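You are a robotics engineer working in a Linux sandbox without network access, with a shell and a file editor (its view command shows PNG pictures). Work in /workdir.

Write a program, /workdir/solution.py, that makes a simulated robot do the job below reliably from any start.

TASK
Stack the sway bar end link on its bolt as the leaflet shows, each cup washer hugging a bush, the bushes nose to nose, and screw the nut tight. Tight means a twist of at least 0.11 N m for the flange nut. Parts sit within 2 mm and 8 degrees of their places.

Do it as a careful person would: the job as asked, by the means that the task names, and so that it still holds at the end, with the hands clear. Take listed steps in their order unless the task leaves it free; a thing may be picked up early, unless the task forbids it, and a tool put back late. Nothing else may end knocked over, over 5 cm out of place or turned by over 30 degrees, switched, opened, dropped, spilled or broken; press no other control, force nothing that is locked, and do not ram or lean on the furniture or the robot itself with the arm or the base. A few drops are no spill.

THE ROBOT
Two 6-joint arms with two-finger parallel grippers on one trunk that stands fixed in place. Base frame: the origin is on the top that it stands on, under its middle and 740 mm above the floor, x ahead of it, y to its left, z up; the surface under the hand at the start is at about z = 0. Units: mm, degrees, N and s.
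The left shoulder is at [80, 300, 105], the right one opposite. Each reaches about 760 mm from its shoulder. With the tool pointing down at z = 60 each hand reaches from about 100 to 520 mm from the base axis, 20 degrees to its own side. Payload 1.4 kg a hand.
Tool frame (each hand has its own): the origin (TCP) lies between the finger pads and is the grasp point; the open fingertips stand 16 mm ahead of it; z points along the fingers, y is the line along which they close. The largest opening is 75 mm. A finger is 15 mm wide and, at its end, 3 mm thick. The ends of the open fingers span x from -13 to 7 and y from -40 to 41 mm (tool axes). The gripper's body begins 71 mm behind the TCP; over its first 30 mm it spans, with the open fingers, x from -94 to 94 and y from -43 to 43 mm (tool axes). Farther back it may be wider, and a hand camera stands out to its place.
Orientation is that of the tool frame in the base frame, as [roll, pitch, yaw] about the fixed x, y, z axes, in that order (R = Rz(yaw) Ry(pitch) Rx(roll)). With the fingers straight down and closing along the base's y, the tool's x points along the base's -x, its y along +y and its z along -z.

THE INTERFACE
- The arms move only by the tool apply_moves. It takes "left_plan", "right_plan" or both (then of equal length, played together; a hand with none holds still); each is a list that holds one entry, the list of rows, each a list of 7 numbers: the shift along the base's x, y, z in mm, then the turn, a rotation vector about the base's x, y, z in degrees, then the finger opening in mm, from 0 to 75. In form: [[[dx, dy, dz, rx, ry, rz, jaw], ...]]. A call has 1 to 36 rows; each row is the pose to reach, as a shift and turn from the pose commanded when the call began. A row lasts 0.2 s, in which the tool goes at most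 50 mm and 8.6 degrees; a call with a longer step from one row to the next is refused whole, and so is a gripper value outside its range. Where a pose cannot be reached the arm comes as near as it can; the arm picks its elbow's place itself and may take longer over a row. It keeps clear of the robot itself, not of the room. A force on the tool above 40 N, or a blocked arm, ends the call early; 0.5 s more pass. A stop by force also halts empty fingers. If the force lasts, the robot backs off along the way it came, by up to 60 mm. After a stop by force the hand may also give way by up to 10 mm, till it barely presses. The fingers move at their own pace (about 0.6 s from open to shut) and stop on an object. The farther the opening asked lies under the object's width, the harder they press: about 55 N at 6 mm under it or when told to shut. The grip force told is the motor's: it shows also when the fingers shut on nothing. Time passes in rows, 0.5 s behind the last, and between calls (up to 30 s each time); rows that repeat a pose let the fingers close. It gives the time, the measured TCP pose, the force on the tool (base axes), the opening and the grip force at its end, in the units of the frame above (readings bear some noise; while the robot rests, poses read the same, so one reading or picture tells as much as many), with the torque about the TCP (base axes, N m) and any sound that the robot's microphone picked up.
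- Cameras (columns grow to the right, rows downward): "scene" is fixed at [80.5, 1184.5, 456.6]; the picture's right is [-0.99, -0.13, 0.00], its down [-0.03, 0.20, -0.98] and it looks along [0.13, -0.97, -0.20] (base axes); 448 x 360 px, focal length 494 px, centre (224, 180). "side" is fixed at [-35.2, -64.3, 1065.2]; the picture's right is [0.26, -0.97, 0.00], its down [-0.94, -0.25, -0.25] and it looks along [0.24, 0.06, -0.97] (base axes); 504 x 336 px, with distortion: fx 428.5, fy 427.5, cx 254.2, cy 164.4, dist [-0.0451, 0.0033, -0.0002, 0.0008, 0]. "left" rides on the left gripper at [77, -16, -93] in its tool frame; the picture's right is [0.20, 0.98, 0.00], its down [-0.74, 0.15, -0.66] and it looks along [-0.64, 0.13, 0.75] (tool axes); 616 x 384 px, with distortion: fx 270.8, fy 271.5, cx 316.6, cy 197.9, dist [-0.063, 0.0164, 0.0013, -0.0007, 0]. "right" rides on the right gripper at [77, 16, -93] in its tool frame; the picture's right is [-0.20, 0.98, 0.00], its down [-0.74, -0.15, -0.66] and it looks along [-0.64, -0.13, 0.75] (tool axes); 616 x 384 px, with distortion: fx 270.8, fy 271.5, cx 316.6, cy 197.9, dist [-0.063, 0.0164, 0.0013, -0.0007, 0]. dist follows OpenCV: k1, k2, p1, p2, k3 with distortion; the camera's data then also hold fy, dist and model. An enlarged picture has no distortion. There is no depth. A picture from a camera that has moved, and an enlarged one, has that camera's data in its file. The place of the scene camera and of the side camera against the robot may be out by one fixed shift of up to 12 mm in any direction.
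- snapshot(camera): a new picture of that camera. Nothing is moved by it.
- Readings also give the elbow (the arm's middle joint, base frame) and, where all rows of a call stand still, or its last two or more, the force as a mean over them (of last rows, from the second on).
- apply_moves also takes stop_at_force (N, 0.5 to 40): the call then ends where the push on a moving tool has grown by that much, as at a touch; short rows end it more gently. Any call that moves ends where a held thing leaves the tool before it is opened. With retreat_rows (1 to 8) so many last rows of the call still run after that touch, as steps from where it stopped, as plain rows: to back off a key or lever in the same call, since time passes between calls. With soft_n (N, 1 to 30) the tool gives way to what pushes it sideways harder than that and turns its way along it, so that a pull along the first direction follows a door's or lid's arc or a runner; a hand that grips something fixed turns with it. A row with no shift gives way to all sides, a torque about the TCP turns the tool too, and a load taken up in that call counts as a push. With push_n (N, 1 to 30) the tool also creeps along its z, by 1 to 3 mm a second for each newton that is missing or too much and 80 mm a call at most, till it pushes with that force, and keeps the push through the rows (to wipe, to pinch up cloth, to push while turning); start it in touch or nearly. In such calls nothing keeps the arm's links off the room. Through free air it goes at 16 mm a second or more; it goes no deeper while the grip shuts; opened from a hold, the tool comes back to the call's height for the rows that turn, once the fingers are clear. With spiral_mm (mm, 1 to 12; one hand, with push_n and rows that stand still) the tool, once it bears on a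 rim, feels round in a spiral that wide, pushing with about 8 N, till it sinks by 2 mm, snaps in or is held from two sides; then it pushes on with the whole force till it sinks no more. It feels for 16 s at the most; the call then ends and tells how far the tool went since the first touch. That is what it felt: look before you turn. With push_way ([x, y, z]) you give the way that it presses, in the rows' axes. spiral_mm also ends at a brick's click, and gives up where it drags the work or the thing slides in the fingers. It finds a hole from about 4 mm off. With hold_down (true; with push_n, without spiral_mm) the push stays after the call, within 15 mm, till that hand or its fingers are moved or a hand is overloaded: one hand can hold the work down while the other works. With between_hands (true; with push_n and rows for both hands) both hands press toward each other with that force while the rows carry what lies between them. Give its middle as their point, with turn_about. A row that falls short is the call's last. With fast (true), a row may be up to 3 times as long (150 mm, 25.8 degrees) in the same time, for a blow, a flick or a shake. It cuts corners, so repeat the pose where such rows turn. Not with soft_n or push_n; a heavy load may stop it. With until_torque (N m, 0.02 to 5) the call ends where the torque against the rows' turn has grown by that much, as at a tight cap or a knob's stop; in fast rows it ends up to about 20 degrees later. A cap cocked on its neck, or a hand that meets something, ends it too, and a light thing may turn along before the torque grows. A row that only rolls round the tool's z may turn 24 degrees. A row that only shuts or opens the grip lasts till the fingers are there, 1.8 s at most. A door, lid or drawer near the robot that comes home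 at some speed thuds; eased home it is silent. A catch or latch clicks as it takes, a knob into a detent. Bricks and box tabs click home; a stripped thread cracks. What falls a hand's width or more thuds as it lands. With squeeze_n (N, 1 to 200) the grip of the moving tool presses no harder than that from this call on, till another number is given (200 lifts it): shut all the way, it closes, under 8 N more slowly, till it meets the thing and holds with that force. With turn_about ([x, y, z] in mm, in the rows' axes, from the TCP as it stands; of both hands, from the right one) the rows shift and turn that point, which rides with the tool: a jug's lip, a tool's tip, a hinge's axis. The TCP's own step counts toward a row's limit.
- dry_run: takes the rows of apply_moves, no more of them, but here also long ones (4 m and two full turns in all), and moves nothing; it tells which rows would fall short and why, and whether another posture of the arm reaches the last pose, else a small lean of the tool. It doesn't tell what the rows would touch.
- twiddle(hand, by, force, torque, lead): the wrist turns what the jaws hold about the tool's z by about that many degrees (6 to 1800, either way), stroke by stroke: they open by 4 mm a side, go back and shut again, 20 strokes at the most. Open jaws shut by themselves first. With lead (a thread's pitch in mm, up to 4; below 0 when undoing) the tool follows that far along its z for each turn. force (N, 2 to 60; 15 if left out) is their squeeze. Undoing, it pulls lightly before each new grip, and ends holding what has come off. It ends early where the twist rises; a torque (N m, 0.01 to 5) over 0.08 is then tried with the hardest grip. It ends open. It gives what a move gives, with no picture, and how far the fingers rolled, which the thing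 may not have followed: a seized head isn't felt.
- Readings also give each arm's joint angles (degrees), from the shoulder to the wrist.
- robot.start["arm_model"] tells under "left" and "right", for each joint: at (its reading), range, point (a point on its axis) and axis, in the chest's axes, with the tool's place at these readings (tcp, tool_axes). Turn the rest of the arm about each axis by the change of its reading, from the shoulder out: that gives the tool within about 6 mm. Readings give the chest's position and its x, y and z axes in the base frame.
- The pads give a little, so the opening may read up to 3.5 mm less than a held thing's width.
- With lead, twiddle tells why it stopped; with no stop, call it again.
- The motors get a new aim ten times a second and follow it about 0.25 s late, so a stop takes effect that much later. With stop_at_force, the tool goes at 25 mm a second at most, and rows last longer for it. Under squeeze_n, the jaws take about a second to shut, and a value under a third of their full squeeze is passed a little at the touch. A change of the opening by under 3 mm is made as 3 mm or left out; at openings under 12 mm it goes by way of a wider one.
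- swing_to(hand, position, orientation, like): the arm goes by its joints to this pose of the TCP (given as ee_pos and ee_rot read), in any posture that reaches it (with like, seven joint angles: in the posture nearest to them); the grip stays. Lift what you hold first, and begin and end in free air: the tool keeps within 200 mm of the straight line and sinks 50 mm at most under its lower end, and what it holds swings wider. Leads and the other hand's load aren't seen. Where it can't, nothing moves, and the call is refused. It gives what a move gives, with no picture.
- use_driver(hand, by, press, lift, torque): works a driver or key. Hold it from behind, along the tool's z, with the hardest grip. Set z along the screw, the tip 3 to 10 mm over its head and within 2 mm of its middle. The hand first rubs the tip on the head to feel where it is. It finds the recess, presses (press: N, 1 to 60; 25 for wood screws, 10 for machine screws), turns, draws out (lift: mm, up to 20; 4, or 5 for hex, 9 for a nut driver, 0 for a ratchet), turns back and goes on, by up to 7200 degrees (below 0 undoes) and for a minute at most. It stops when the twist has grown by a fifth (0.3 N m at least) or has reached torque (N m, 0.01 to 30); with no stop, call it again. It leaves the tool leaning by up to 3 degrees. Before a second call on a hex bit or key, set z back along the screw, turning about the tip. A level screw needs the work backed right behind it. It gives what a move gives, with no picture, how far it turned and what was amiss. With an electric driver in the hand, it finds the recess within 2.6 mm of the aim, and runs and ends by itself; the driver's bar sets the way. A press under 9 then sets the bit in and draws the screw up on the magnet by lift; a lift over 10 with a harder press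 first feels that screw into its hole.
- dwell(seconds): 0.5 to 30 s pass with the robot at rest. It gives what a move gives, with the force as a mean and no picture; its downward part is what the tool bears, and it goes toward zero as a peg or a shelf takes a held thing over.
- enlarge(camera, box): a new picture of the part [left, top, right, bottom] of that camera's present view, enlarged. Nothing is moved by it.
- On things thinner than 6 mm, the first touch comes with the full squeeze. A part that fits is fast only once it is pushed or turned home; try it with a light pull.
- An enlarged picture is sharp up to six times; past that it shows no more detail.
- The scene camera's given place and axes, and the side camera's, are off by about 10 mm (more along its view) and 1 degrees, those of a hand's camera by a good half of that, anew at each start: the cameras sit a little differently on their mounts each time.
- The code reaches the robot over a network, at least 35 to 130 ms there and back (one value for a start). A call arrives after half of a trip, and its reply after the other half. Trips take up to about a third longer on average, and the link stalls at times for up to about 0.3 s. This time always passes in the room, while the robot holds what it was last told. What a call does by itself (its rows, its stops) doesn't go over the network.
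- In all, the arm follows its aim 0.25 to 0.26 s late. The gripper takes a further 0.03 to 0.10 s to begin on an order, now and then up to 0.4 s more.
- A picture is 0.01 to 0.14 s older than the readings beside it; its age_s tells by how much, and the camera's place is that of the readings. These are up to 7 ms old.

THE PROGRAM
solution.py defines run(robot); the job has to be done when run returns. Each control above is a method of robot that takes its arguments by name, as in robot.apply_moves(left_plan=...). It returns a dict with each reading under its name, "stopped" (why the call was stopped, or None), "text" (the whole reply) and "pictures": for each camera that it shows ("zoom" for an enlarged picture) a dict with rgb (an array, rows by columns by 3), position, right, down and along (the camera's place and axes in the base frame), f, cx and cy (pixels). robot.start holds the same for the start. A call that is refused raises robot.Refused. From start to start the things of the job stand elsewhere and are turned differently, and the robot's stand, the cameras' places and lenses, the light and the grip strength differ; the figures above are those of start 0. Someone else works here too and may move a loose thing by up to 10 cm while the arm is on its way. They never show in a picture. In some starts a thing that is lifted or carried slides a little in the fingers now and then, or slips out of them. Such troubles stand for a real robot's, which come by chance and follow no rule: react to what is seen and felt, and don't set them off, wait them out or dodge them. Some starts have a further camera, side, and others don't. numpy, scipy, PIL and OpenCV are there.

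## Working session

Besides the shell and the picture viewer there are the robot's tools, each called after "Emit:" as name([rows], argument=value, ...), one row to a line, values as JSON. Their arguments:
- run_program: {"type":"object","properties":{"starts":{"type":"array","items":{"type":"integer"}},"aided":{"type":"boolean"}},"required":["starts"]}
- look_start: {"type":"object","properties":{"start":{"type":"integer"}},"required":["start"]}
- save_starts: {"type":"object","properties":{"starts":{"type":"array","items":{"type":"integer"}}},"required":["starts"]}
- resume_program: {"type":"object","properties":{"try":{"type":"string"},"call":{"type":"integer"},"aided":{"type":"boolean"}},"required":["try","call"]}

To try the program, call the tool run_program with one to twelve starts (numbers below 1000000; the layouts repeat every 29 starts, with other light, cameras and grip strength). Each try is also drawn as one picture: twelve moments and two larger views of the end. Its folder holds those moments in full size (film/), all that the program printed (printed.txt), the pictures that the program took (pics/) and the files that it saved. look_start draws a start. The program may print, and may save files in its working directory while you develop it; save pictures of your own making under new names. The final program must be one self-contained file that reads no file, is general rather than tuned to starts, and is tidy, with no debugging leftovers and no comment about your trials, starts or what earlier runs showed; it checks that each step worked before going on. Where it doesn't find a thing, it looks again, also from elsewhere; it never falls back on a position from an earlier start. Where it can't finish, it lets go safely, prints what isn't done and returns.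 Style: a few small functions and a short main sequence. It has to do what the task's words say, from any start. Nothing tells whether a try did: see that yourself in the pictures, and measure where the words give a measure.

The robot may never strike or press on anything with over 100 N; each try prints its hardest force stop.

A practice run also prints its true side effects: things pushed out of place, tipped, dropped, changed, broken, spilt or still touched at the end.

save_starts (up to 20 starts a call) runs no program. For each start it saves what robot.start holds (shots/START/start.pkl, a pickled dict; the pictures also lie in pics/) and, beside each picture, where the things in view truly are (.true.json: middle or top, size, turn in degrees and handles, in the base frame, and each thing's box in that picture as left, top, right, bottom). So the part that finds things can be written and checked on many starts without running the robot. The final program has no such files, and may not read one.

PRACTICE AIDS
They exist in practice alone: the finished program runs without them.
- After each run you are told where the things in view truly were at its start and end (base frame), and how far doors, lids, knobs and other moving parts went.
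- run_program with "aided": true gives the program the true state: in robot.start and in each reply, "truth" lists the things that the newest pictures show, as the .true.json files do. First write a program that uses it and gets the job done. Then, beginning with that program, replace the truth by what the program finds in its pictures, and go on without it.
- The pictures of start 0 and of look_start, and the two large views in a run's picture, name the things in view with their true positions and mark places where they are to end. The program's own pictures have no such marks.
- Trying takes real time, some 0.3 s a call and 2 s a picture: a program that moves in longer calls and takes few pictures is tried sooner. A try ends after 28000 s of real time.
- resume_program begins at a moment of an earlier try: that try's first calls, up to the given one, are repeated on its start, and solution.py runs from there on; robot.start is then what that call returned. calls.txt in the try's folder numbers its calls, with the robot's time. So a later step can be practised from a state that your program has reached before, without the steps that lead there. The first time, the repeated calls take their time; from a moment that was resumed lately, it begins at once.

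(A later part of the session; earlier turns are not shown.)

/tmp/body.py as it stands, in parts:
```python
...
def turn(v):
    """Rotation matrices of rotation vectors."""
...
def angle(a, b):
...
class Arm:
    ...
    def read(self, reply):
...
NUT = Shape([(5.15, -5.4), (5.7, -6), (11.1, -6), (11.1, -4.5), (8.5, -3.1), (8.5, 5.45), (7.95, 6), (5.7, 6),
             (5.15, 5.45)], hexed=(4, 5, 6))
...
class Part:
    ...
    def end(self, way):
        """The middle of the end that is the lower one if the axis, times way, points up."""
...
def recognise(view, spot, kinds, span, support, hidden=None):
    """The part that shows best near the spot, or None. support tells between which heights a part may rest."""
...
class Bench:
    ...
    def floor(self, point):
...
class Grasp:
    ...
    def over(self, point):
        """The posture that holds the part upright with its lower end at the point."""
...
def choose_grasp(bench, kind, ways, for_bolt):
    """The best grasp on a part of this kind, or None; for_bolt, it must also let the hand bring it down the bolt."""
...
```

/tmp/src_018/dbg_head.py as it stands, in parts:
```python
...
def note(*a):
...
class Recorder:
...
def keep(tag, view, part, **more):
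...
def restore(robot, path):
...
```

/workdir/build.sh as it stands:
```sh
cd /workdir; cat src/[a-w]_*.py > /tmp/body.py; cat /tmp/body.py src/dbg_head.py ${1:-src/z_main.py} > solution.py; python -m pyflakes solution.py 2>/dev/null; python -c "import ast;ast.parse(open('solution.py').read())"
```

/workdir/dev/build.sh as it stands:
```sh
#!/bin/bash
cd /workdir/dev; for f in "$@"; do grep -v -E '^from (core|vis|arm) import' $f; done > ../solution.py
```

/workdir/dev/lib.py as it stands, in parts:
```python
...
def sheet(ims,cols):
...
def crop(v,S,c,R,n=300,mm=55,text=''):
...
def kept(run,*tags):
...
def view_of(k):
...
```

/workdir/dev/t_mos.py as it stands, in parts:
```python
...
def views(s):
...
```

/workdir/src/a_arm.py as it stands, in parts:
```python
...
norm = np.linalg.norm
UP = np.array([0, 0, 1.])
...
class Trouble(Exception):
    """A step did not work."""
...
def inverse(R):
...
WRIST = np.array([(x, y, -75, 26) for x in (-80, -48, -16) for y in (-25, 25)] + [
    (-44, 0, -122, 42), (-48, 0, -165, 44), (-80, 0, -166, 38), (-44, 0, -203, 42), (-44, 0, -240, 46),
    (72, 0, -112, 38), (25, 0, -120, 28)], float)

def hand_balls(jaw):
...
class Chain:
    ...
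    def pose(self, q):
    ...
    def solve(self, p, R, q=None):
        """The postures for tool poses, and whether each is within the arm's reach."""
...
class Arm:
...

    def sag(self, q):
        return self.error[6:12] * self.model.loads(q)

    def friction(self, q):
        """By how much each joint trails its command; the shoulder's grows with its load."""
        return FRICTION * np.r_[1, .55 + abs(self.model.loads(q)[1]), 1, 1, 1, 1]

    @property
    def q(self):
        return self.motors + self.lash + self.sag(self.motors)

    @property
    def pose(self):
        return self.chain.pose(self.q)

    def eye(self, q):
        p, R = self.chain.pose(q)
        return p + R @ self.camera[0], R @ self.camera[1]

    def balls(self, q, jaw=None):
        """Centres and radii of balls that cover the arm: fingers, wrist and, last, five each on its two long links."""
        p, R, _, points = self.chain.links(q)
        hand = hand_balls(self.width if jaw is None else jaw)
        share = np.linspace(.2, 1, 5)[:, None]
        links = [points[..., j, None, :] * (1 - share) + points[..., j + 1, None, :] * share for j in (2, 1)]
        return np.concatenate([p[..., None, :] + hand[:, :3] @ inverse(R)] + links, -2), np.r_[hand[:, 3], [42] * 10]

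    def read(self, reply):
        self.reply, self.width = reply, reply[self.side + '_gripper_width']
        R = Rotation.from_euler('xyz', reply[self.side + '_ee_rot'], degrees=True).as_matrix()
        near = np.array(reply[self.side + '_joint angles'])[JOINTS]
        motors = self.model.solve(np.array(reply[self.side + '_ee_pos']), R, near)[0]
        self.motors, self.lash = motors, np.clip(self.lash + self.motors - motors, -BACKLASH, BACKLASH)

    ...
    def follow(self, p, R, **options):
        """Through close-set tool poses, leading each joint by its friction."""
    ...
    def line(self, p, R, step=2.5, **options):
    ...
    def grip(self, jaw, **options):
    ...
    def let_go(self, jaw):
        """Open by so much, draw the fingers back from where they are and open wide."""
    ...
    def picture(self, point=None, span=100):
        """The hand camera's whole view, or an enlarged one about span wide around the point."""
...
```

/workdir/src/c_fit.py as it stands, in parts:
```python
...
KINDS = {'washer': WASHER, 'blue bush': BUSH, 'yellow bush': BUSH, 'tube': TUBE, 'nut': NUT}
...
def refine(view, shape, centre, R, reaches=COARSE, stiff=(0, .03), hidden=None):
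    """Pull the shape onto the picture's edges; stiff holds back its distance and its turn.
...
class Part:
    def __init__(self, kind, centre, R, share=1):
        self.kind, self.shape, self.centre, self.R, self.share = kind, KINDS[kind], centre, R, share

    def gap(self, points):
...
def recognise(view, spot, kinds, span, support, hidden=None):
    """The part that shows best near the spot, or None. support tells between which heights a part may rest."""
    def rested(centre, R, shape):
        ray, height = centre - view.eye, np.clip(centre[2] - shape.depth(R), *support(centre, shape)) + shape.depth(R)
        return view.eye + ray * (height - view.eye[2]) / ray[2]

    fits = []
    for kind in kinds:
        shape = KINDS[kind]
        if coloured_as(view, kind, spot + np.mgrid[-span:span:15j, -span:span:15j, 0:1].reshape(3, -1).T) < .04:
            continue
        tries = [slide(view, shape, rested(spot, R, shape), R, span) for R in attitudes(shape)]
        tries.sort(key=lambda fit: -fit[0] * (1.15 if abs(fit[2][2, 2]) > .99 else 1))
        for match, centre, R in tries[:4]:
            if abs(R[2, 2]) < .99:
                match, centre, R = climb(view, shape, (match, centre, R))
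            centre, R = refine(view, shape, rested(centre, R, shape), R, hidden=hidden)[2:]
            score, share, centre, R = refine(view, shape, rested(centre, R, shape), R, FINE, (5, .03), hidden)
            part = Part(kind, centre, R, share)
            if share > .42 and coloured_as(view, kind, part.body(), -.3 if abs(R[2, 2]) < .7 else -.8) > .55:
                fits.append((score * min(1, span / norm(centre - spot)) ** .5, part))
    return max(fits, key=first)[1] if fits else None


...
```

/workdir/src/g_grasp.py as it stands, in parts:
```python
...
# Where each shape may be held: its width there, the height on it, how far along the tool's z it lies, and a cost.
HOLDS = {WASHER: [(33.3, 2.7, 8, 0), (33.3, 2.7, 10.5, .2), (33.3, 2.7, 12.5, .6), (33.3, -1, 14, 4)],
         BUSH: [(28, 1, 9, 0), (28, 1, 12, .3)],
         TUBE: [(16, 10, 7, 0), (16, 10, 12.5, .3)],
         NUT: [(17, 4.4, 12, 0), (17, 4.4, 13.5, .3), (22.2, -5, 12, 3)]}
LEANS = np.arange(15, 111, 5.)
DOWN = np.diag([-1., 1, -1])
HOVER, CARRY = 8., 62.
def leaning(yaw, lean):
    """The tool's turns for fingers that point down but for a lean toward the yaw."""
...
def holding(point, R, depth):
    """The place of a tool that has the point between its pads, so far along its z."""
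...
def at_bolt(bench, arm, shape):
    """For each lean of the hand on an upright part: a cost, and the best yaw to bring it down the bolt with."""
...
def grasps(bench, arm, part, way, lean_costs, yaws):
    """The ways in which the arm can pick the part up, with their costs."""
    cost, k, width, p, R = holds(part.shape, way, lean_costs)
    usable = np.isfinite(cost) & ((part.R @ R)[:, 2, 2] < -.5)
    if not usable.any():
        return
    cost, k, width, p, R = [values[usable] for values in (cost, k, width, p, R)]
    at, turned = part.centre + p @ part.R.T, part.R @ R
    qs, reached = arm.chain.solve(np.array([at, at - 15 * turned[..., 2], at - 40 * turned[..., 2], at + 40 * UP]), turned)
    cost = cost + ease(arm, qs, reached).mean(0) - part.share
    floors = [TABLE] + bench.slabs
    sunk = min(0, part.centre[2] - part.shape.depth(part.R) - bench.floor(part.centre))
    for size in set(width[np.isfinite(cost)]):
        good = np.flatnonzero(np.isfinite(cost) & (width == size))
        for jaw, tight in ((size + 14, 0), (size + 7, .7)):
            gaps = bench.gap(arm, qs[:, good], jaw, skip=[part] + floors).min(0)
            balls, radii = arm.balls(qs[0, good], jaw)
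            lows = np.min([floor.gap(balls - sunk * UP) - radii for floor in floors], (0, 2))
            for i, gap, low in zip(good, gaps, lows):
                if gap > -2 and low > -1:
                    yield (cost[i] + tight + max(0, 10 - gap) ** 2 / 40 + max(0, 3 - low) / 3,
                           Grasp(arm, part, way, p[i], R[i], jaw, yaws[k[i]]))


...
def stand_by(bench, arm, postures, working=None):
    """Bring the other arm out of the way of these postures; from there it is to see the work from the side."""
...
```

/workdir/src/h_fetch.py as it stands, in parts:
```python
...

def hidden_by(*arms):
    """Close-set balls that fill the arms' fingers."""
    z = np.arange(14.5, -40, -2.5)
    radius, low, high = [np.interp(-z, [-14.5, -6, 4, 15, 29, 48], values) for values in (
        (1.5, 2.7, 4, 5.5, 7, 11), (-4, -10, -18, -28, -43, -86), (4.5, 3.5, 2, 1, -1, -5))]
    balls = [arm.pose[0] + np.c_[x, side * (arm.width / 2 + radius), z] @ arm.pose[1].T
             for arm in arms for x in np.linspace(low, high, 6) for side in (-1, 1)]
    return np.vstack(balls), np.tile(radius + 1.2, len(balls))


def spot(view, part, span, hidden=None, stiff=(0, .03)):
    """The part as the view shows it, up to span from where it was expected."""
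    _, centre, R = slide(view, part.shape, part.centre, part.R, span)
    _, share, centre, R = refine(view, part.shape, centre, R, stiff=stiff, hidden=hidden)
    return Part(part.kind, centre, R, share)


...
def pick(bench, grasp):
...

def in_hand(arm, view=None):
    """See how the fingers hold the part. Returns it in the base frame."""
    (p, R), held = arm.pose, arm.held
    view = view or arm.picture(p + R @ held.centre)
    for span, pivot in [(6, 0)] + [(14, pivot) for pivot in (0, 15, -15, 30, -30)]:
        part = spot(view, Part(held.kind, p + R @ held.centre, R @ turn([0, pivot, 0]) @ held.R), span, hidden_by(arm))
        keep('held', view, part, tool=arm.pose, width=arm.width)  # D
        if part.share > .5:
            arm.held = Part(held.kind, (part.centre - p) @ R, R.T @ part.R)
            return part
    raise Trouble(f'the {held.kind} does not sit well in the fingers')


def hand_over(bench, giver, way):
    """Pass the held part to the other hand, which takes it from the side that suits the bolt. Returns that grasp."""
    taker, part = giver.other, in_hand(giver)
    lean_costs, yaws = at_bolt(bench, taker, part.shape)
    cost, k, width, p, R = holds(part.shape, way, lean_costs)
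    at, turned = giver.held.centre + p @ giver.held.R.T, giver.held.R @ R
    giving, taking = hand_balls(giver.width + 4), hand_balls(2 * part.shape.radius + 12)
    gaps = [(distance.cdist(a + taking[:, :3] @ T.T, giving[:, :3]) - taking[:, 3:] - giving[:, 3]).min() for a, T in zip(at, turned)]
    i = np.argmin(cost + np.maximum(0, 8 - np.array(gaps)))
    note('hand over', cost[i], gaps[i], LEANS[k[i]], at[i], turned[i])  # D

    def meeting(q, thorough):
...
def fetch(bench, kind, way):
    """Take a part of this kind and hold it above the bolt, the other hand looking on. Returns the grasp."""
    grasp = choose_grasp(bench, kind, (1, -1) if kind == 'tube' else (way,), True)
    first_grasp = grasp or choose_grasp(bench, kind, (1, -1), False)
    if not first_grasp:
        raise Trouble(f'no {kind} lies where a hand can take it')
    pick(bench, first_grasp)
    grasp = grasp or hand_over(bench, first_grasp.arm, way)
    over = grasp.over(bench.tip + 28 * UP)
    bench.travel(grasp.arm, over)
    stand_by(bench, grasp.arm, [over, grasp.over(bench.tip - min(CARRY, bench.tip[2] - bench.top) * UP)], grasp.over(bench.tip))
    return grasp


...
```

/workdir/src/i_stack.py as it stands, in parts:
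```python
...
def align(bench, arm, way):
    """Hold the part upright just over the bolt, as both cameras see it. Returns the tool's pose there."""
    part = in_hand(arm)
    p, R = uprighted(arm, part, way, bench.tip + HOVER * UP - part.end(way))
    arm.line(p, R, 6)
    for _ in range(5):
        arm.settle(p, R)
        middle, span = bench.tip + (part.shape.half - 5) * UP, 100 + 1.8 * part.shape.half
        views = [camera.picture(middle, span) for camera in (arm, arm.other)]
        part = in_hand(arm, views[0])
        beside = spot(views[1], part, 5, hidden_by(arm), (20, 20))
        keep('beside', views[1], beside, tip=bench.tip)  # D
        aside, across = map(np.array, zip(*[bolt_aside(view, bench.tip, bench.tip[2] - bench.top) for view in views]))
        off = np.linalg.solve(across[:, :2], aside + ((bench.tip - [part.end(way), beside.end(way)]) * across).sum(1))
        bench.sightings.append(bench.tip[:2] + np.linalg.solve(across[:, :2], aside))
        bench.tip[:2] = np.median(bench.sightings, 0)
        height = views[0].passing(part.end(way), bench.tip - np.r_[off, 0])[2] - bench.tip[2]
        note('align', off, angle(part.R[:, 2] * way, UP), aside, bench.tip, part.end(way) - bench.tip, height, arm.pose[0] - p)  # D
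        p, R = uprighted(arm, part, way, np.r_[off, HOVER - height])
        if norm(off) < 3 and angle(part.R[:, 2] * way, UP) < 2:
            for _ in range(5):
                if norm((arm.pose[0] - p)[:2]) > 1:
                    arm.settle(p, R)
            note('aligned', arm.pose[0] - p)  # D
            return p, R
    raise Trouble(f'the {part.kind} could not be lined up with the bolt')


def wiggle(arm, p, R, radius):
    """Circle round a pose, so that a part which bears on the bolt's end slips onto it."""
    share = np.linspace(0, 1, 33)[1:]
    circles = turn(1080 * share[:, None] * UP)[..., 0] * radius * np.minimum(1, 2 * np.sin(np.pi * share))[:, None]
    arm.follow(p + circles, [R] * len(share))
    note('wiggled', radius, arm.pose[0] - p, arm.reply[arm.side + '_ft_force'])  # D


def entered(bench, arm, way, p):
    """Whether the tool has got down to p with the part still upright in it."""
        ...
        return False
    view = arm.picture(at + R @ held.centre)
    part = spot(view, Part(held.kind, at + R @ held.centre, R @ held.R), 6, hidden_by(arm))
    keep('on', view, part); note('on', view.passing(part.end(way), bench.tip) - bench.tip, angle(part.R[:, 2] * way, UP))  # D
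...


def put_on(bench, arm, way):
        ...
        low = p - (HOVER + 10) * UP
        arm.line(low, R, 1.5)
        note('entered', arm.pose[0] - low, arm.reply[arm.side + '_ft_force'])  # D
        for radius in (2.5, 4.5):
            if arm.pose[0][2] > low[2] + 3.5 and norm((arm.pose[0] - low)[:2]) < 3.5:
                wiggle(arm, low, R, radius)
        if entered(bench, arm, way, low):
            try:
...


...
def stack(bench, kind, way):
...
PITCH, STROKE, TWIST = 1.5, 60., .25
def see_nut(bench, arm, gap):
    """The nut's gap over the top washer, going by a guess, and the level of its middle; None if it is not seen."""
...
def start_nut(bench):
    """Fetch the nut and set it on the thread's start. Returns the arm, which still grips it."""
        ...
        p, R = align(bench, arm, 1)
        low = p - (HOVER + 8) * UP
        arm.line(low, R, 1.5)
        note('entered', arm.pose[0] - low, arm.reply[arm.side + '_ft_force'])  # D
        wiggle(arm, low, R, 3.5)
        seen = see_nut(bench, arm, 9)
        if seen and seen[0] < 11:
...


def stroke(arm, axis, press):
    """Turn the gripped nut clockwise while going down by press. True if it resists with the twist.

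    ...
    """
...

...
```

View /workdir/dev/m.png

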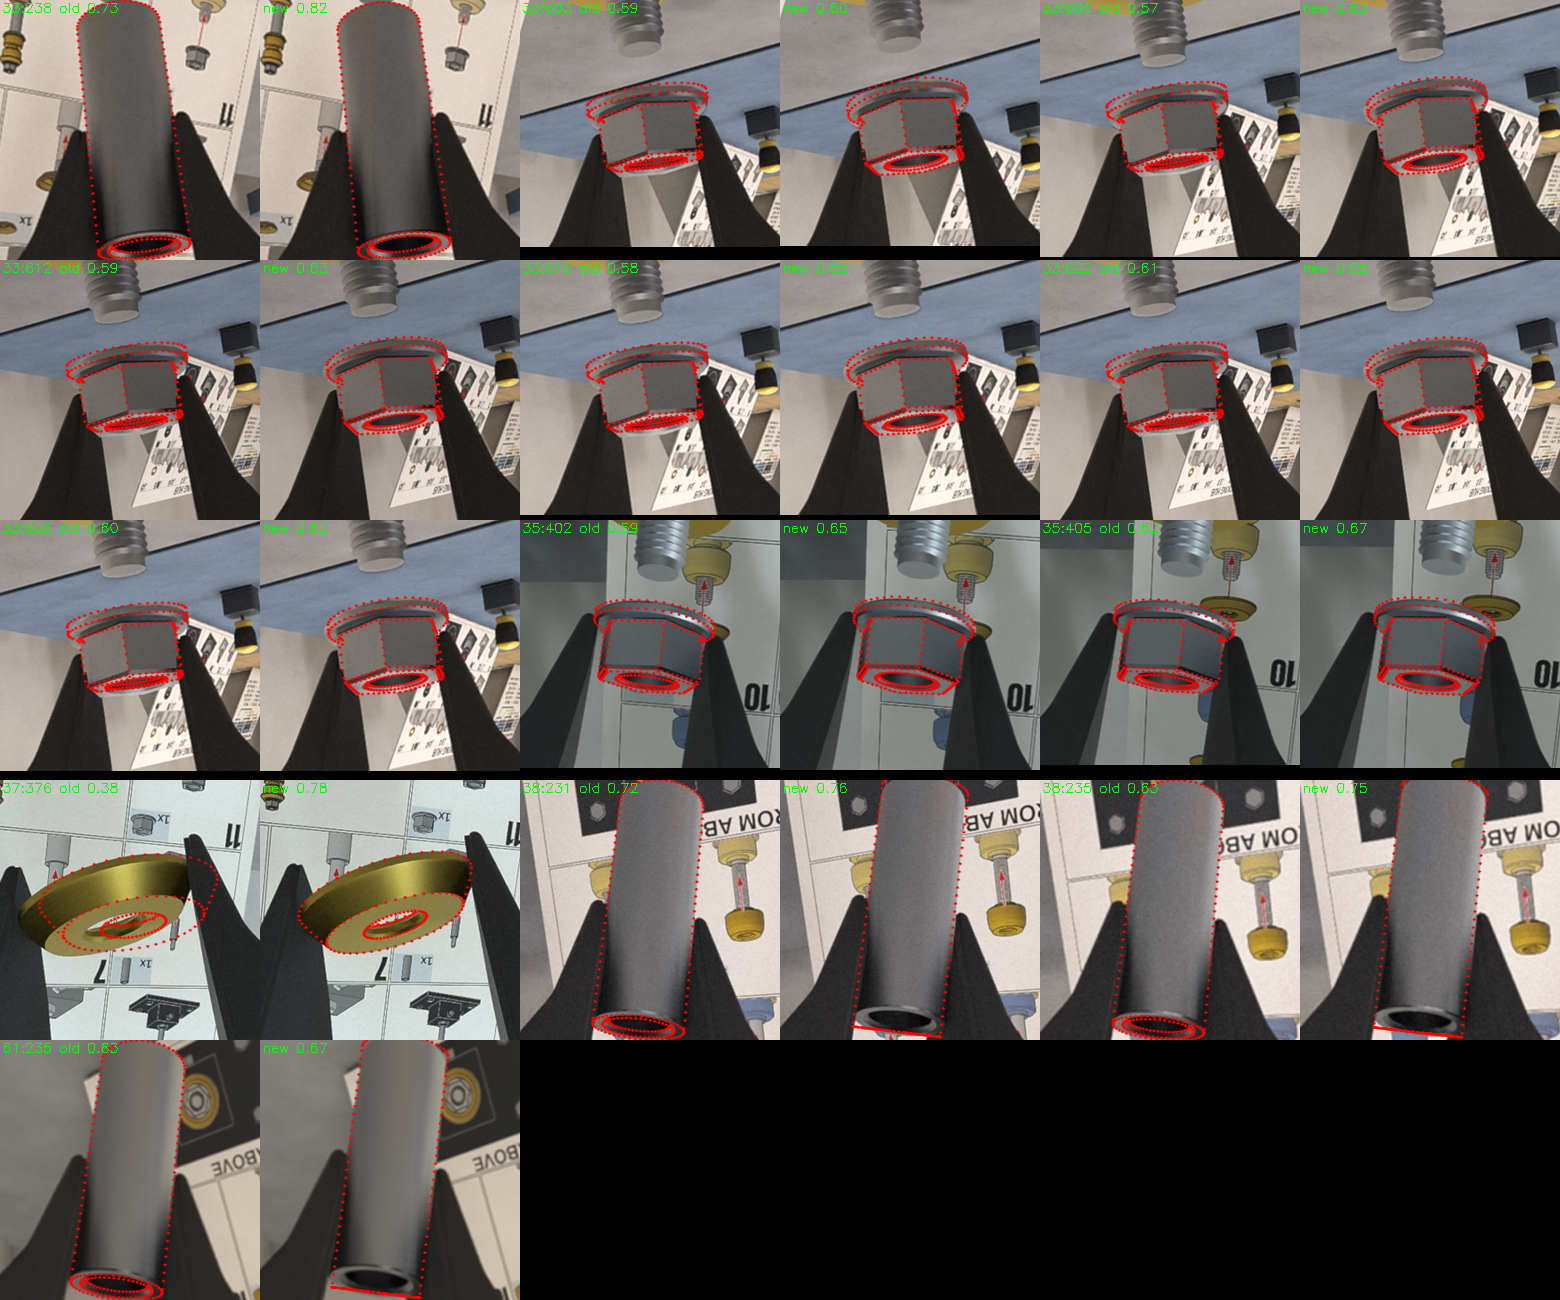

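```bash
cd /workdir && python - <<'E'
import re
def sub(f,a,b,n=1):
    s=open(f).read();assert s.count(a)>=1,(f,a);open(f,'w').write(s.replace(a,b) if n==0 else s.replace(a,b,n))
sub('src/c_fit.py','''    def __init__(self, kind, centre, R, share=1):
        self.kind, self.shape, self.centre, self.R, self.share = kind, KINDS[kind], centre, R, share
''','''    """A part in a pose; score and share tell how much of its outline a picture showed there."""

    def __init__(self, kind, centre, R, score=0, share=1):
        self.kind, self.shape, self.centre, self.R, self.score, self.share = kind, KINDS[kind], centre, R, score, share
''')
sub('src/c_fit.py','part = Part(kind, centre, R, share)','part = Part(kind, centre, R, score, share)')
sub('src/h_fetch.py','''    _, share, centre, R = refine(view, part.shape, centre, R, stiff=stiff, hidden=hidden)
    return Part(part.kind, centre, R, share)''','''    score, share, centre, R = refine(view, part.shape, centre, R, stiff=stiff, hidden=hidden)
    return Part(part.kind, centre, R, score, share)''')
E
cd dev && cat > t_held.py <<'E'
from lib import *
import time,types
K=kept('020_*','held','beside')
B={(k['s'],k['call']):k for k in K if k['tag']=='beside'}
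seen=set();out=[];t0=time.time();n=0
for k in K:
    key=(k['s'],k['call'])
    if key in seen or key not in B or k['tag']!='held': continue
    seen.add(key)
    v=view_of(k);w=view_of(B[key]);arm=types.SimpleNamespace(pose=k['tool'],width=k['width']);hid=hidden_by(arm)
    kind,c,R0,sh=k['part'];p,R=arm.pose
    c=p+R@((c-p)@R*[1,0,1])
    fits=[spot(v,Part(kind,c,R@turn([roll,piv,0])@R.T@R0),4,hid) for roll,piv in ((0,0),(0,7),(0,-7),(0,14),(0,-14),(8,0),(-8,0))]
    bes=[spot(w,f,5,hid,(20,20)) for f in fits]
    a=np.array([f.score for f in fits]);b=np.array([f.score for f in bes])
    i=np.argmax(a+b);j=np.argmax(a);best=fits[i];n+=1
    d=angle(best.R[:,2],R0[:,2]);e=angle(best.R[:,2],fits[j].R[:,2])
    if d>1.5 or e>1.5:
        print(key,kind,'tilt vs old %.1f vs own-best %.1f'%(d,e),a.round(),b.round())
        kb=B[key]['part']
        out+=[crop(v,KINDS[kind],k['part'][1],R0,240,52,f"{key} old {sh:.2f}"),crop(w,KINDS[kind],kb[1],kb[2],240,52,'old'),crop(v,best.shape,best.centre,best.R,240,52,f"new {best.share:.2f}"),crop(w,best.shape,bes[i].centre,bes[i].R,240,52,'new')]
print(n,(time.time()-t0)/n)
sheet(out[:48],8)
E
python t_held.py
```

```text
(33, 235) tube tilt vs old 1.9 vs own-best 0.0 [51. 42. 61. 36. 34. 33. 50.] [11.  6. 20.  5.  5. 14. 10.]
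(33, 238) tube tilt vs old 2.3 vs own-best 0.0 [51. 42. 62. 29. 34. 23. 50.] [10.  0. 22.  4.  0. 21. 11.]
(33, 603) nut tilt vs old 7.0 vs own-best 0.0 [52. 36. 51. 33. 53. 47. 47.] [12. -1. 25. -5. 33. 16.  6.]
(33, 606) nut tilt vs old 7.4 vs own-best 0.0 [47. 40. 53. 40. 55. 46. 49.] [14. -4. 19. -1. 34. 15. 10.]
(33, 616) nut tilt vs old 7.5 vs own-best 0.0 [51. 46. 47. 41. 58. 50. 49.] [12.  5. 13. -1. 34. 12. 10.]
(33, 626) nut tilt vs old 7.3 vs own-best 7.4 [53. 45. 48. 39. 53. 52. 54.] [14.  4. 15. -4. 38. 13. 13.]
(35, 402) nut tilt vs old 3.4 vs own-best 0.0 [63. 47. 68. 35. 41. 53. 64.] [11. -9. 21. -6. -1. 12.  9.]
(35, 405) nut tilt vs old 3.6 vs own-best 0.0 [64. 54. 72. 38. 72. 55. 64.] [13. -3. 20. -1. 20. 14. 11.]
(38, 235) tube tilt vs old 3.5 vs own-best 16.8 [42. 47. 42. 45. 28. 42. -5.] [13. -1. 15. -1. 31. 13. 12.]
102 0.8081863767960492
```

View /workdir/dev/m.png

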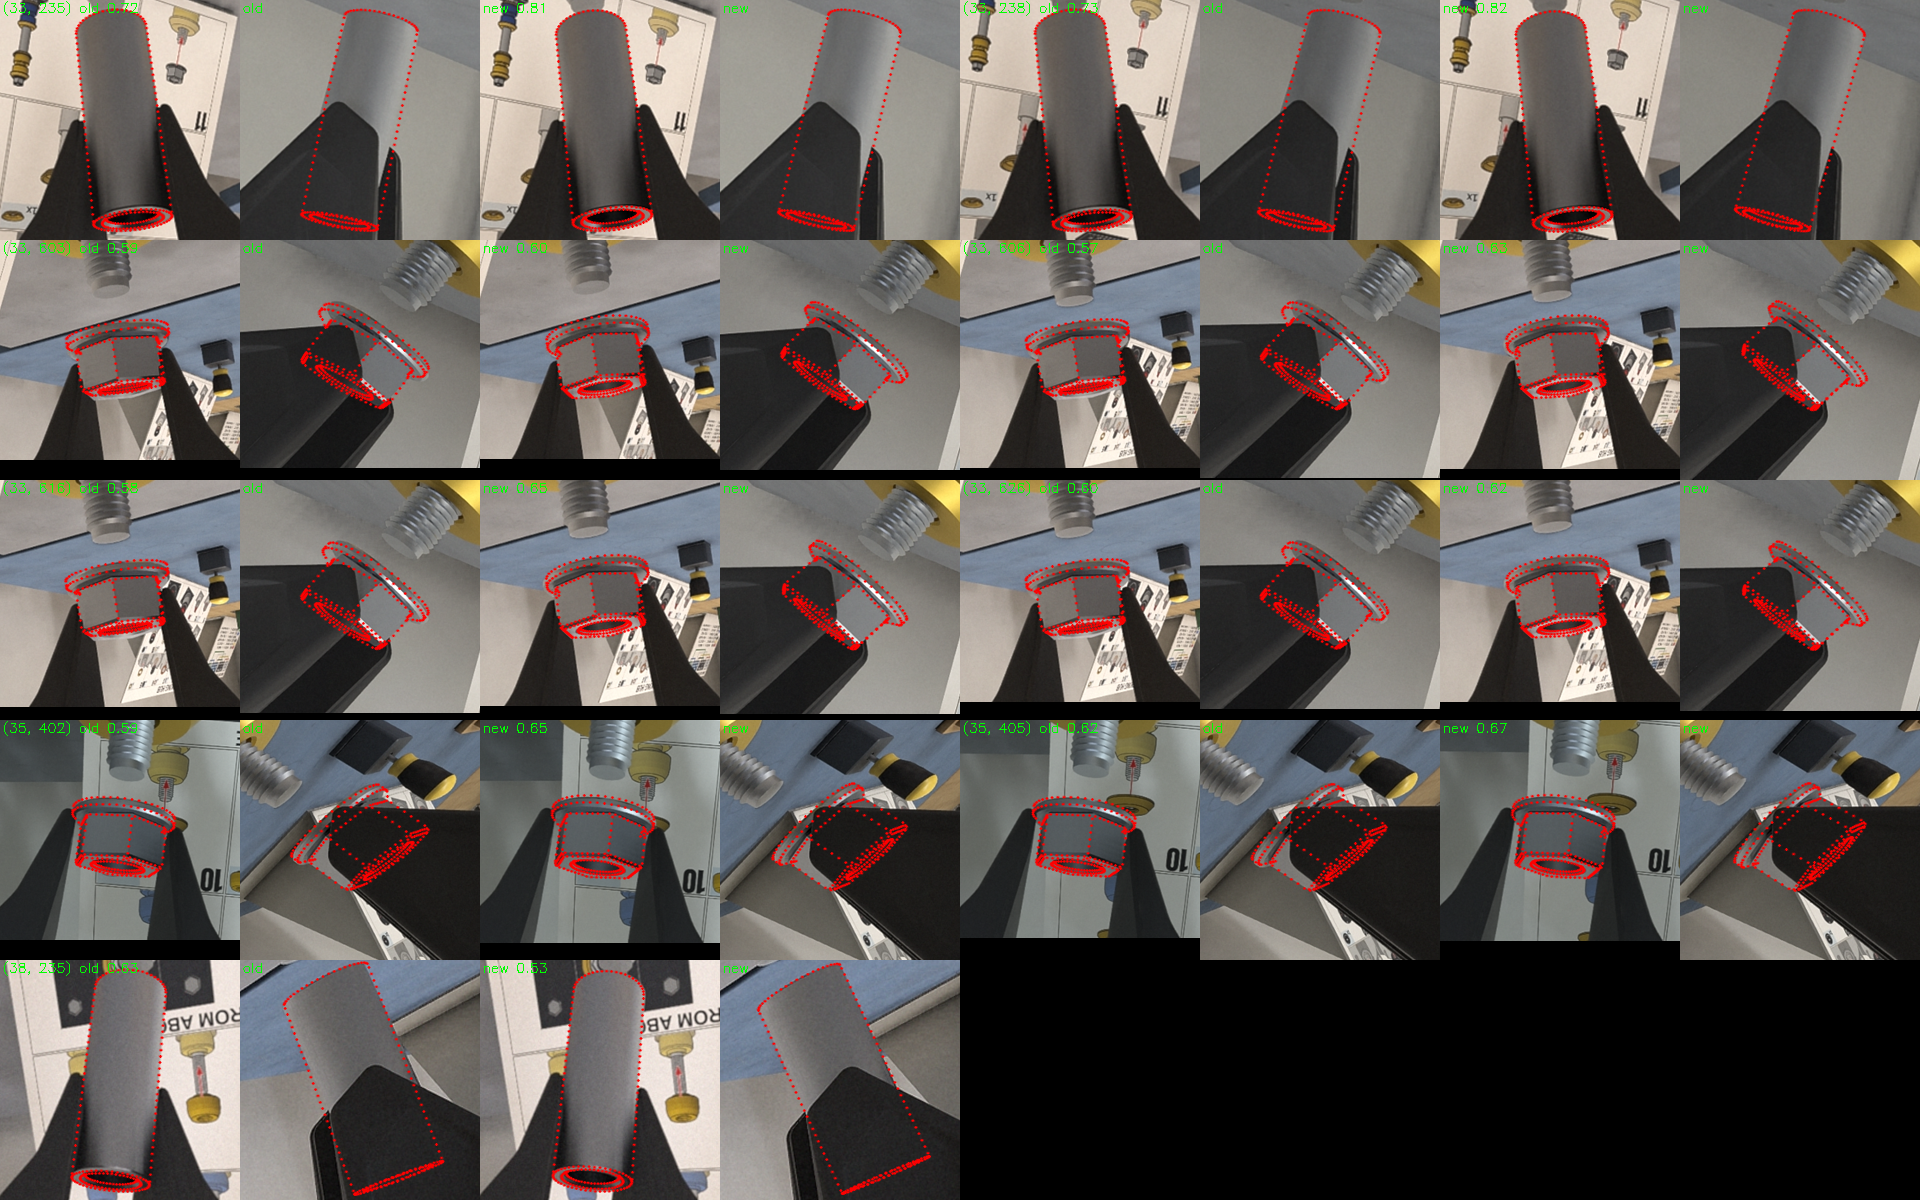

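```bash
cd /workdir && cat > dev/ed.py <<'E'
def sub(f,a,b):
    f='/workdir/src/'+f;s=open(f).read();assert s.count(a)==1,(f,s.count(a),a);open(f,'w').write(s.replace(a,b))
def between(f,a,b,new):
    f='/workdir/src/'+f;s=open(f).read();i=s.index(a);j=s.index(b,i) if b else len(s);open(f,'w').write(s[:i]+new+s[j:])
E
cd dev && python - <<'E'
from ed import *
# wrist model
sub('a_arm.py','''    (-44, 0, -122, 42), (-48, 0, -165, 44), (-80, 0, -166, 38), (-44, 0, -203, 42), (-44, 0, -240, 46),
    (72, 0, -112, 38), (25, 0, -120, 28)], float)''','''    (72, 0, -112, 38), (25, 0, -120, 28), (-44, 0, -122, 42), (-44, 0, -166, 45)], float)''')
between('a_arm.py','    def balls(self','    def read(','''    def balls(self, q, jaw=None):
        """Centres and radii of balls that cover the arm."""
        p, R, _, points = self.chain.links(q)
        hand, share = hand_balls(self.width if jaw is None else jaw), np.linspace(.2, 1, 5)[:, None]
        centres = p[..., None, :] + hand[:, :3] @ inverse(R)
        wrist = [points[..., 3:5, :], (points[..., 3:4, :] + centres[..., -1:, :]) / 2]
        links = [points[..., j, None, :] * (1 - share) + points[..., j + 1, None, :] * share for j in (1, 2)]
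        return np.concatenate([centres] + wrist + links, -2), np.r_[hand[:, 3], 46, 40, [43] * 11]

''')
# holds
sub('g_grasp.py',', (33.3, 2.7, 12.5, .6), (33.3, -1, 14, 4)]',', (33.3, 2.7, 12.5, .6)]')
sub('g_grasp.py','LEANS = np.arange(15, 111, 5.)','LEANS = np.arange(0, 121, 5.)')
sub('g_grasp.py','''                if gap > -2 and low > -1:''','''                if gap > -2 and low > (-1 if LEANS[k[i]] else -4):''')
sub('g_grasp.py','''    """The ways in which the arm can pick the part up, with their costs."""''','''    """The ways in which the arm can pick the part up, with their costs. Only upright fingers may bear on the floor."""''')
# in hand
between('h_fetch.py','def in_hand(','def hand_over','''def in_hand(arm, views):
    """See how the fingers hold the part; the first view is the hand's own. Returns the part as each view shows it."""
    (p, R), held, hidden = arm.pose, arm.held, hidden_by(arm)
    for span, tips in ((6, TIPS), (14, 2.5 * TIPS)):
        fits = [spot(views[0], Part(held.kind, p + R @ held.centre, R @ tip @ held.R), span, hidden) for tip in turn(tips)]
        fits = [[part] + [spot(view, part, 5, hidden, (20, 20)) for view in views[1:]] for part in fits]
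        parts = max(fits, key=lambda fit: sum(max(part.score, -20) for part in fit))
        for tag, view, part in zip(('held', 'beside'), views, parts): keep(tag, view, part, tool=arm.pose, width=arm.width)  # D
        if parts[0].share > .46:
            arm.held = Part(held.kind, (parts[0].centre - p) @ R, R.T @ parts[0].R)
            return parts
    raise Trouble(f'the {held.kind} does not sit well in the fingers')


''')
sub('h_fetch.py','''def hidden_by(''','''# How a part may have tipped between the pads, about the tool's axes.
TIPS = np.array([[0, 0, 0], [0, 7, 0], [0, -7, 0], [0, 14, 0], [0, -14, 0], [8, 0, 0], [-8, 0, 0]])


def hidden_by(''')
sub('h_fetch.py','taker, part = giver.other, in_hand(giver)','taker, (part,) = giver.other, in_hand(giver, [giver.picture(giver.held_at)])')
sub('a_arm.py','''    def eye(self, q):''','''    @property
    def held_at(self):
        p, R = self.pose
        return p + R @ self.held.centre

    def eye(self, q):''')
sub('i_stack.py','    part = in_hand(arm)\n','    part, = in_hand(arm, [arm.picture(arm.held_at)])\n')
sub('i_stack.py','''        part = in_hand(arm, views[0])
        beside = spot(views[1], part, 5, hidden_by(arm), (20, 20))
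        keep('beside', views[1], beside, tip=bench.tip)  # D
''','''        part, beside = in_hand(arm, views)
''')
sub('i_stack.py','''    view = arm.picture(at + R @ held.centre)
    part = spot(view, Part(held.kind, at + R @ held.centre, R @ held.R), 6, hidden_by(arm))''','''    view = arm.picture(arm.held_at)
    part = spot(view, Part(held.kind, arm.held_at, R @ held.R), 6, hidden_by(arm))''')
between('i_stack.py','def wiggle(','def entered','''def press_on(arm, p, R, short):
    """Down to p. While the part bears on the bolt's end, more than short above it, circle so that it slips on."""
    arm.line(p, R, 1.5)
    note('entered', arm.pose[0] - p, arm.reply[arm.side + '_ft_force'])  # D
    share, middle = np.linspace(0, 1, 33)[1:], p
    circles = turn(1080 * share[:, None] * UP)[..., 0] * np.minimum(1, 2 * np.sin(np.pi * share))[:, None]
    for radius in (2.5, 3.5, 4.5):
        lag = arm.pose[0] - p
        if lag[2] > short and norm(lag[:2]) < 6:
            middle = middle - lag * [1, 1, 0]
            arm.follow(middle + radius * circles, [R] * len(share))
            note('wiggled', radius, arm.pose[0] - p, arm.reply[arm.side + '_ft_force'])  # D


''')
sub('i_stack.py','''        arm.line(low, R, 1.5)
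        note('entered', arm.pose[0] - low, arm.reply[arm.side + '_ft_force'])  # D
        for radius in (2.5, 4.5):
            if arm.pose[0][2] > low[2] + 3.5 and norm((arm.pose[0] - low)[:2]) < 3.5:
                wiggle(arm, low, R, radius)
''','''        press_on(arm, low, R, 3.5)
''')
sub('i_stack.py','''        low = p - (HOVER + 8) * UP
        arm.line(low, R, 1.5)
        note('entered', arm.pose[0] - low, arm.reply[arm.side + '_ft_force'])  # D
        wiggle(arm, low, R, 3.5)
''','''        press_on(arm, p - (HOVER + 8) * UP, R, 3.5)
''')
between('i_stack.py','def stroke(',None,'''def stroke(arm, axis, by, press=0):
    """Turn the gripped nut clockwise while going down by press. True if it has resisted with the twist.

    The axis is corrected by how far the bolt has pulled the hand aside.
    """
    (p, R), T = arm.chain.pose(arm.goal), turn(-by * UP)
    p = axis + T @ (p - axis) - press * UP
    if arm.line(p, T @ R, until_torque=TWIST) and by == STROKE:
        axis[:2] += .3 * np.linalg.solve((np.eye(3) - T)[:2, :2], (arm.pose[0] - p)[:2])
    note('stroke', by, arm.pose[0] - p, axis, arm.reply[arm.side + '_ft_force'], arm.reply[arm.side + '_torque'], arm.width)  # D
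    return 'torque' in (arm.reply['stopped'] or '')


def screw_down(bench, arm):
    """Turn the nut stroke by stroke until, in one grip, it twice resists the twist, and is seen to sit on the washer."""
    costs, yaws = at_bolt(bench, arm, NUT)
    R, axis, lag = leaning(yaws[costs.argmin()], LEANS[costs.argmin()]), bench.tip.copy(), np.zeros(3)
    gap, level, tight = 9, bench.tip[2] + 2, False
    try:
        stand_by(bench, arm, [arm.chain.solve(holding(axis, T @ R, 12), T @ R)[0] for T in turn([0 * UP, -STROKE * UP])])
        stroke(arm, axis, STROKE)
        for n in range(70):
            arm.grip(32)
            for look in (True, False) if n % 6 == 0 or tight else (False,):
                p = holding(np.r_[axis[:2], level + HOLDS[NUT][0][1]], R, 12)
                arm.line(p - lag, R)
                if look:
                    gap, level = see_nut(bench, arm, gap) or (gap, level)
            lag += .5 * (arm.pose[0] - p)
            if tight and gap < 1.5:
                return
            arm.grip(0)
            note('regrip', n, arm.width, arm.pose[0] - p, lag)  # D
            if not 13 < arm.width < 24:
                raise Trouble('the fingers do not find the nut on the bolt')
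            tight = stroke(arm, axis, STROKE, 1.5) and stroke(arm, axis, 25)
            gap, level = gap - PITCH * STROKE / 360, level - PITCH * STROKE / 360
        raise Trouble('the nut did not get tight')
    finally:
        arm.let_go(40)


''')
E
cd .. && cat > src/x_exp.py <<'E'
def run(robot):
    robot = Recorder(robot)
    bench, = restore(robot, '/workdir/runs/020_start37/state_trouble492.pkl')
    at = np.array([198., -24, 4])
    bench.parts = [part for part in bench.parts if part.kind != 'washer'] + [recognise(bench.look(at), at, ['washer'], 30, bench.support)]
    stack(bench, 'washer', -1)
    screw_down(bench, start_nut(bench))
E
sh build.sh src/x_exp.py
```

```text
(no output)
```

Emit:
resume_program(try="020_start37", call=492)

```text
start 37: the program crashed; ended at 835 s after 18 calls; force stops 0; side effects: link washer11 is still touched; picture: runs/022_start37/film.png
truly, at the start (base frame, mm): cup washer middle [169.0, 174.0, 27.0], turned -86.0 degrees; blue link bush middle [438.0, -438.0, 10.0], turned 127.0 degrees; blue link bush middle [301.0, -383.0, 22.0], turned -91.0 degrees; cup washer middle [173.0, 114.0, 24.0], turned -86.0 degrees; spacer tube middle [219.0, -382.0, 23.0], turned -56.0 degrees; cup washer middle [229.0, 118.0, 27.0], turned -86.0 degrees; yellow link bush middle [313.0, -179.0, 20.0], turned 14.0 degrees; yellow link bush middle [357.0, -384.0, 22.0], turned -91.0 degrees; cup washer middle [225.0, 178.0, 24.0], turned -86.0 degrees; flange nut middle [305.0, 5.0, 6.0], turned -120.0 degrees; bush board middle [330.0, -323.0, 11.0], turned -91.0 degrees; end link leaflet middle [587.0, -128.0, 133.0], turned -90.0 degrees; washer board middle [201.0, 116.0, 15.0], turned -86.0 degrees
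truly, at the end (base frame, mm): cup washer middle [306.0, -130.0, 135.0], turned -104.0 degrees; blue link bush middle [305.0, -130.0, 56.0], turned 177.0 degrees; blue link bush middle [305.0, -130.0, 75.0], turned -103.0 degrees; cup washer middle [305.0, -130.0, 84.0], turned -121.0 degrees; spacer tube middle [305.0, -130.0, 110.0], turned -74.0 degrees; cup washer middle [305.0, -130.0, 47.0], turned -113.0 degrees; yellow link bush middle [305.0, -130.0, 144.0], turned -47.0 degrees; yellow link bush middle [305.0, -130.0, 163.0], turned -71.0 degrees; cup washer middle [197.0, -16.0, 41.0], turned -93.0 degrees; flange nut middle [305.0, 5.0, 6.0], turned -120.0 degrees; washer board middle [201.0, 113.0, 15.0], turned -87.0 degrees; bush board middle [329.0, -323.0, 11.0], turned -92.0 degrees; end link leaflet middle [587.0, -128.0, 133.0], turned -90.0 degrees
Traceback (most recent call last):
  File "solution.py", line 1468, in run
    stack(bench, 'washer', -1)
    ~~~~~^^^^^^^^^^^^^^^^^^^^^
  File "solution.py", line 1335, in stack
    grasp = fetch(bench, kind, way)
  File "solution.py", line 1215, in fetch
    grasp = grasp or hand_over(bench, first_grasp.arm, way)
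                     ~~~~~~~~~^^^^^^^^^^^^^^^^^^^^^^^^^^^^^
  File "solution.py", line 1197, in hand_over
    raise Trouble(f'no way to pass the {part.kind} from hand to hand')
<run_path>.Trouble: no way to pass the washer from hand to hand
```

```bash
cd /workdir; cut -c1-220 runs/022_start37/log.txt
```

```text
[0 1] look [198. -24.   4.] right 0.6
[1 1] travel right [ 51.44 -10.57 117.62  58.32  57.16 -50.17] 0
[3 5] stand by [ 21.53 -10.06  84.94  80.54  73.04  -3.73] 0.28
[4 5] plan washer -1 False right 2.84 [198.26 -24.26   3.89] [ 54.15  13.26 116.24  51.38  87.16  93.63] 47.3 -41.61 0.0 [-0.5 -0.   9.8]
[6 5] travel right [ 54.06  10.04 110.45  60.4   87.16  93.54] 0
[8 5] before washer [197.97 -22.71   3.53] [ 0.   -0.02 -1.  ] 0.74
[13 5] made up [0.68 0.61 1.67] [1.0, 0.0, 7.4]
[14 5] gripped 33.2 50.0 [0.53 0.39 1.47] [1.2, -0.5, 8.1]
[16 6] held washer [197.84 -22.45  39.92] [-0.01  0.   -1.  ] 0.79
[16 6] hand over 4.34 0.8 95.0 [ 7.15 -9.25 17.11] [[-0.04  0.79 -0.61]
 [ 0.08  0.62  0.78]
 [ 1.   -0.02 -0.09]]
[17 6] travel left [  5. -25.  95.  80.  90.   0.] 0
[18 8] meeting [ 25.85  -2.44  89.12  57.47  53.51 102.45] 1.61
```

```bash
cd /workdir/dev && grep -E "hand over|meeting|plan.*False" ../runs/0*/log.txt | cut -c1-160; python - <<'E'
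from ed import *
sub('h_fetch.py','''def hand_over(bench, giver, way):
    """Pass the held part to the other hand, which takes it from the side that suits the bolt. Returns that grasp."""
    taker, (part,) = giver.other, in_hand(giver, [giver.picture(giver.held_at)])
''','''def hand_over(bench, grasp):
    """Pass the held part to the other hand, which takes it from its other end. Returns that grasp."""
    giver, taker, way = grasp.arm, grasp.arm.other, -grasp.way
    part, = in_hand(giver, [giver.picture(giver.held_at)])
''')
between('h_fetch.py',"    grasp = choose_grasp(bench, kind, (1, -1) if","    over = grasp.over(","""    ways = (1, -1) if kind == 'tube' else (way,)
    direct = choose_grasp(bench, kind, ways, True)
    grasp = direct or choose_grasp(bench, kind, (1, -1), False)
    if not grasp:
        raise Trouble(f'no {kind} lies where a hand can take it')
    pick(bench, grasp)
    if not direct:
        grasp = hand_over(bench, grasp)
        if grasp.way not in ways:
            grasp = hand_over(bench, grasp)
""")
E
cd ..; sh build.sh src/x_exp.py
```

```text
../runs/019_start31/log.txt:[286 44] plan yellow bush -1 False right -0.53 [ 429.73 -215.06    7.62] [ 13.57  14.17 113.62  26.94  90.69   6.29] 42.0 48.52 25.0
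../runs/019_start31/log.txt:[297 44] hand over 0.07 9.2 30.0 [-0.11 -4.21 20.61] [[-0.47 -0.86 -0.21]
../runs/019_start31/log.txt:[299 46] meeting [ 18.59 -15.26 113.01 -13.85  30.   100.08] 2.57
../runs/022_start37/log.txt:[4 5] plan washer -1 False right 2.84 [198.26 -24.26   3.89] [ 54.15  13.26 116.24  51.38  87.16  93.63] 47.3 -41.61 0.0 [-0.5 -0.  
../runs/022_start37/log.txt:[16 6] hand over 4.34 0.8 95.0 [ 7.15 -9.25 17.11] [[-0.04  0.79 -0.61]
../runs/022_start37/log.txt:[18 8] meeting [ 25.85  -2.44  89.12  57.47  53.51 102.45] 1.61
```

Emit:
resume_program(try="020_start37", call=492)

```text
start 37: the program crashed; ended at 899 s after 49 calls; force stops 0; side effects: link washer11 is still touched; picture: runs/023_start37/film.png
truly, at the start (base frame, mm): cup washer middle [169.0, 174.0, 27.0], turned -86.0 degrees; blue link bush middle [438.0, -438.0, 10.0], turned 127.0 degrees; blue link bush middle [301.0, -383.0, 22.0], turned -91.0 degrees; cup washer middle [173.0, 114.0, 24.0], turned -86.0 degrees; spacer tube middle [219.0, -382.0, 23.0], turned -56.0 degrees; cup washer middle [229.0, 118.0, 27.0], turned -86.0 degrees; yellow link bush middle [313.0, -179.0, 20.0], turned 14.0 degrees; yellow link bush middle [357.0, -384.0, 22.0], turned -91.0 degrees; cup washer middle [225.0, 178.0, 24.0], turned -86.0 degrees; flange nut middle [305.0, 5.0, 6.0], turned -120.0 degrees; bush board middle [330.0, -323.0, 11.0], turned -91.0 degrees; end link leaflet middle [587.0, -128.0, 133.0], turned -90.0 degrees; washer board middle [201.0, 116.0, 15.0], turned -86.0 degrees
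truly, at the end (base frame, mm): cup washer middle [306.0, -130.0, 135.0], turned -104.0 degrees; blue link bush middle [305.0, -130.0, 56.0], turned 177.0 degrees; blue link bush middle [305.0, -130.0, 75.0], turned -103.0 degrees; cup washer middle [305.0, -130.0, 84.0], turned -121.0 degrees; spacer tube middle [305.0, -130.0, 110.0], turned -74.0 degrees; cup washer middle [305.0, -130.0, 47.0], turned -113.0 degrees; yellow link bush middle [305.0, -130.0, 144.0], turned -47.0 degrees; yellow link bush middle [305.0, -130.0, 163.0], turned -71.0 degrees; cup washer middle [258.0, 5.0, 302.0], turned 131.0 degrees; flange nut middle [305.0, 5.0, 6.0], turned -120.0 degrees; washer board middle [201.0, 113.0, 15.0], turned -87.0 degrees; end link leaflet middle [587.0, -128.0, 133.0], turned -90.0 degrees; bush board middle [329.0, -323.0, 11.0], turned -92.0 degrees
Traceback (most recent call last):
  File "solution.py", line 1473, in run
    stack(bench, 'washer', -1)
    ~~~~~^^^^^^^^^^^^^^^^^^^^^
  File "solution.py", line 1340, in stack
    grasp = fetch(bench, kind, way)
  File "solution.py", line 1220, in fetch
    grasp = hand_over(bench, grasp)
  File "solution.py", line 1204, in hand_over
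    giver.let_go(giver.width + 12)
    ~~~~~~~~~~~~^^^^^^^^^^^^^^^^^^
  File "solution.py", line 296, in let_go
    self.line(p - 60 * R[:, 2] + 15 * UP * abs(R[2, 2]), R, 8)
    ~~~~~~~~~^^^^^^^^^^^^^^^^^^^^^^^^^^^^^^^^^^^^^^^^^^^^^^^^^
  File "solution.py", line 272, in line
    return self.follow(p0 + share * (p - p0), turn(share * spin) @ R0, **options)
           ~~~~~~~~~~~^^^^^^^^^^^^^^^^^^^^^^^^^^^^^^^^^^^^^^^^^^^^^^^^^^^^^^^^^^^
  File "solution.py", line 261, in follow
    raise Trouble(f'the {self.side} arm is at the end of its reach')
<run_path>.Trouble: the left arm is at the end of its reach
```

```bash
cd /workdir; cut -c1-220 runs/023_start37/log.txt | tail -32
```

```text
[0 1] look [198. -24.   4.] right 0.6
[1 1] travel right [ 51.44 -10.57 117.62  58.32  57.16 -50.17] 0
[3 5] stand by [ 21.53 -10.06  84.94  80.54  73.04  -3.73] 0.28
[4 5] plan washer -1 False right 2.88 [198.54 -24.39   3.78] [ 54.06  13.26 116.29  51.35  87.1   93.82] 47.3 -41.61 0.0 [-0.5 -0.   9.8]
[6 5] travel right [ 53.97  10.03 110.5   60.37  87.1   93.73] 0
[8 5] before washer [197.83 -22.7    3.52] [-0.   -0.01 -1.  ] 0.73
[13 5] made up [0.03 0.99 2.04] [0.7, -0.5, 10.3]
[14 5] gripped 33.2 49.5 [-0.37  1.31  1.5 ] [1.5, -0.3, 8.0]
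[16 6] held washer [196.19 -21.31  40.06] [-0.03 -0.02 -1.  ] 0.81
[16 6] hand over 0.92 8.96 40.0 [-2.5  -4.66 21.  ] [[-0.3  -0.92  0.24]
 [-0.7   0.39  0.6 ]
 [-0.65  0.01 -0.76]]
[17 6] travel left [  5. -25.  95.  80.  90.   0.] 0
[18 8] meeting [ 38.42  -0.46 112.3  -12.4   34.07 -86.14] 3.61
[19 8] travel right [ 38.42  -0.46 112.3  -12.4   34.07 -86.14] 2
[24 8] travel left [ 3.61 -3.72 88.04 75.55 38.   92.79] 0
[26 9] before washer [359.42  87.29 298.19] [-0.02  1.   -0.09] 0.68
[29 9] made up [-0.67 -0.08 -0.58] [1.1, 0.6, -0.5]
[30 9] gripped 33.2 49.9 [-0.55 -0.07 -0.5 ] [1.5, 1.8, 1.2]
[34 9] travel right [  5. -25.  95.  80.  90.   0.] 0
[36 9] held washer [359.29  87.11 298.71] [-0.02  1.   -0.09] 0.67
[36 9] hand over 0.0 11.44 30.0 [ 3.06 -4.52 13.  ] [[-0.52 -0.73 -0.44]
 [-0.83  0.31  0.47]
 [-0.21  0.61 -0.76]]
[36 11] meeting [28.    1.26 92.09 68.75 30.   91.29] 1.03
[37 11] travel left [28.    1.26 92.09 68.75 30.   91.29] 0
[40 11] travel right [ 26.13 -30.96 130.66   7.37  20.33 -92.04] 0
[42 11] before washer [265.01  -3.16 299.87] [ 0.41  0.89 -0.19] 0.75
[47 11] made up [1.6  0.48 3.15] [1.2, -0.7, 0.4]
[48 11] gripped 33.2 50.0 [0.96 0.46 0.85] [-0.2, -0.9, -0.3]
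```

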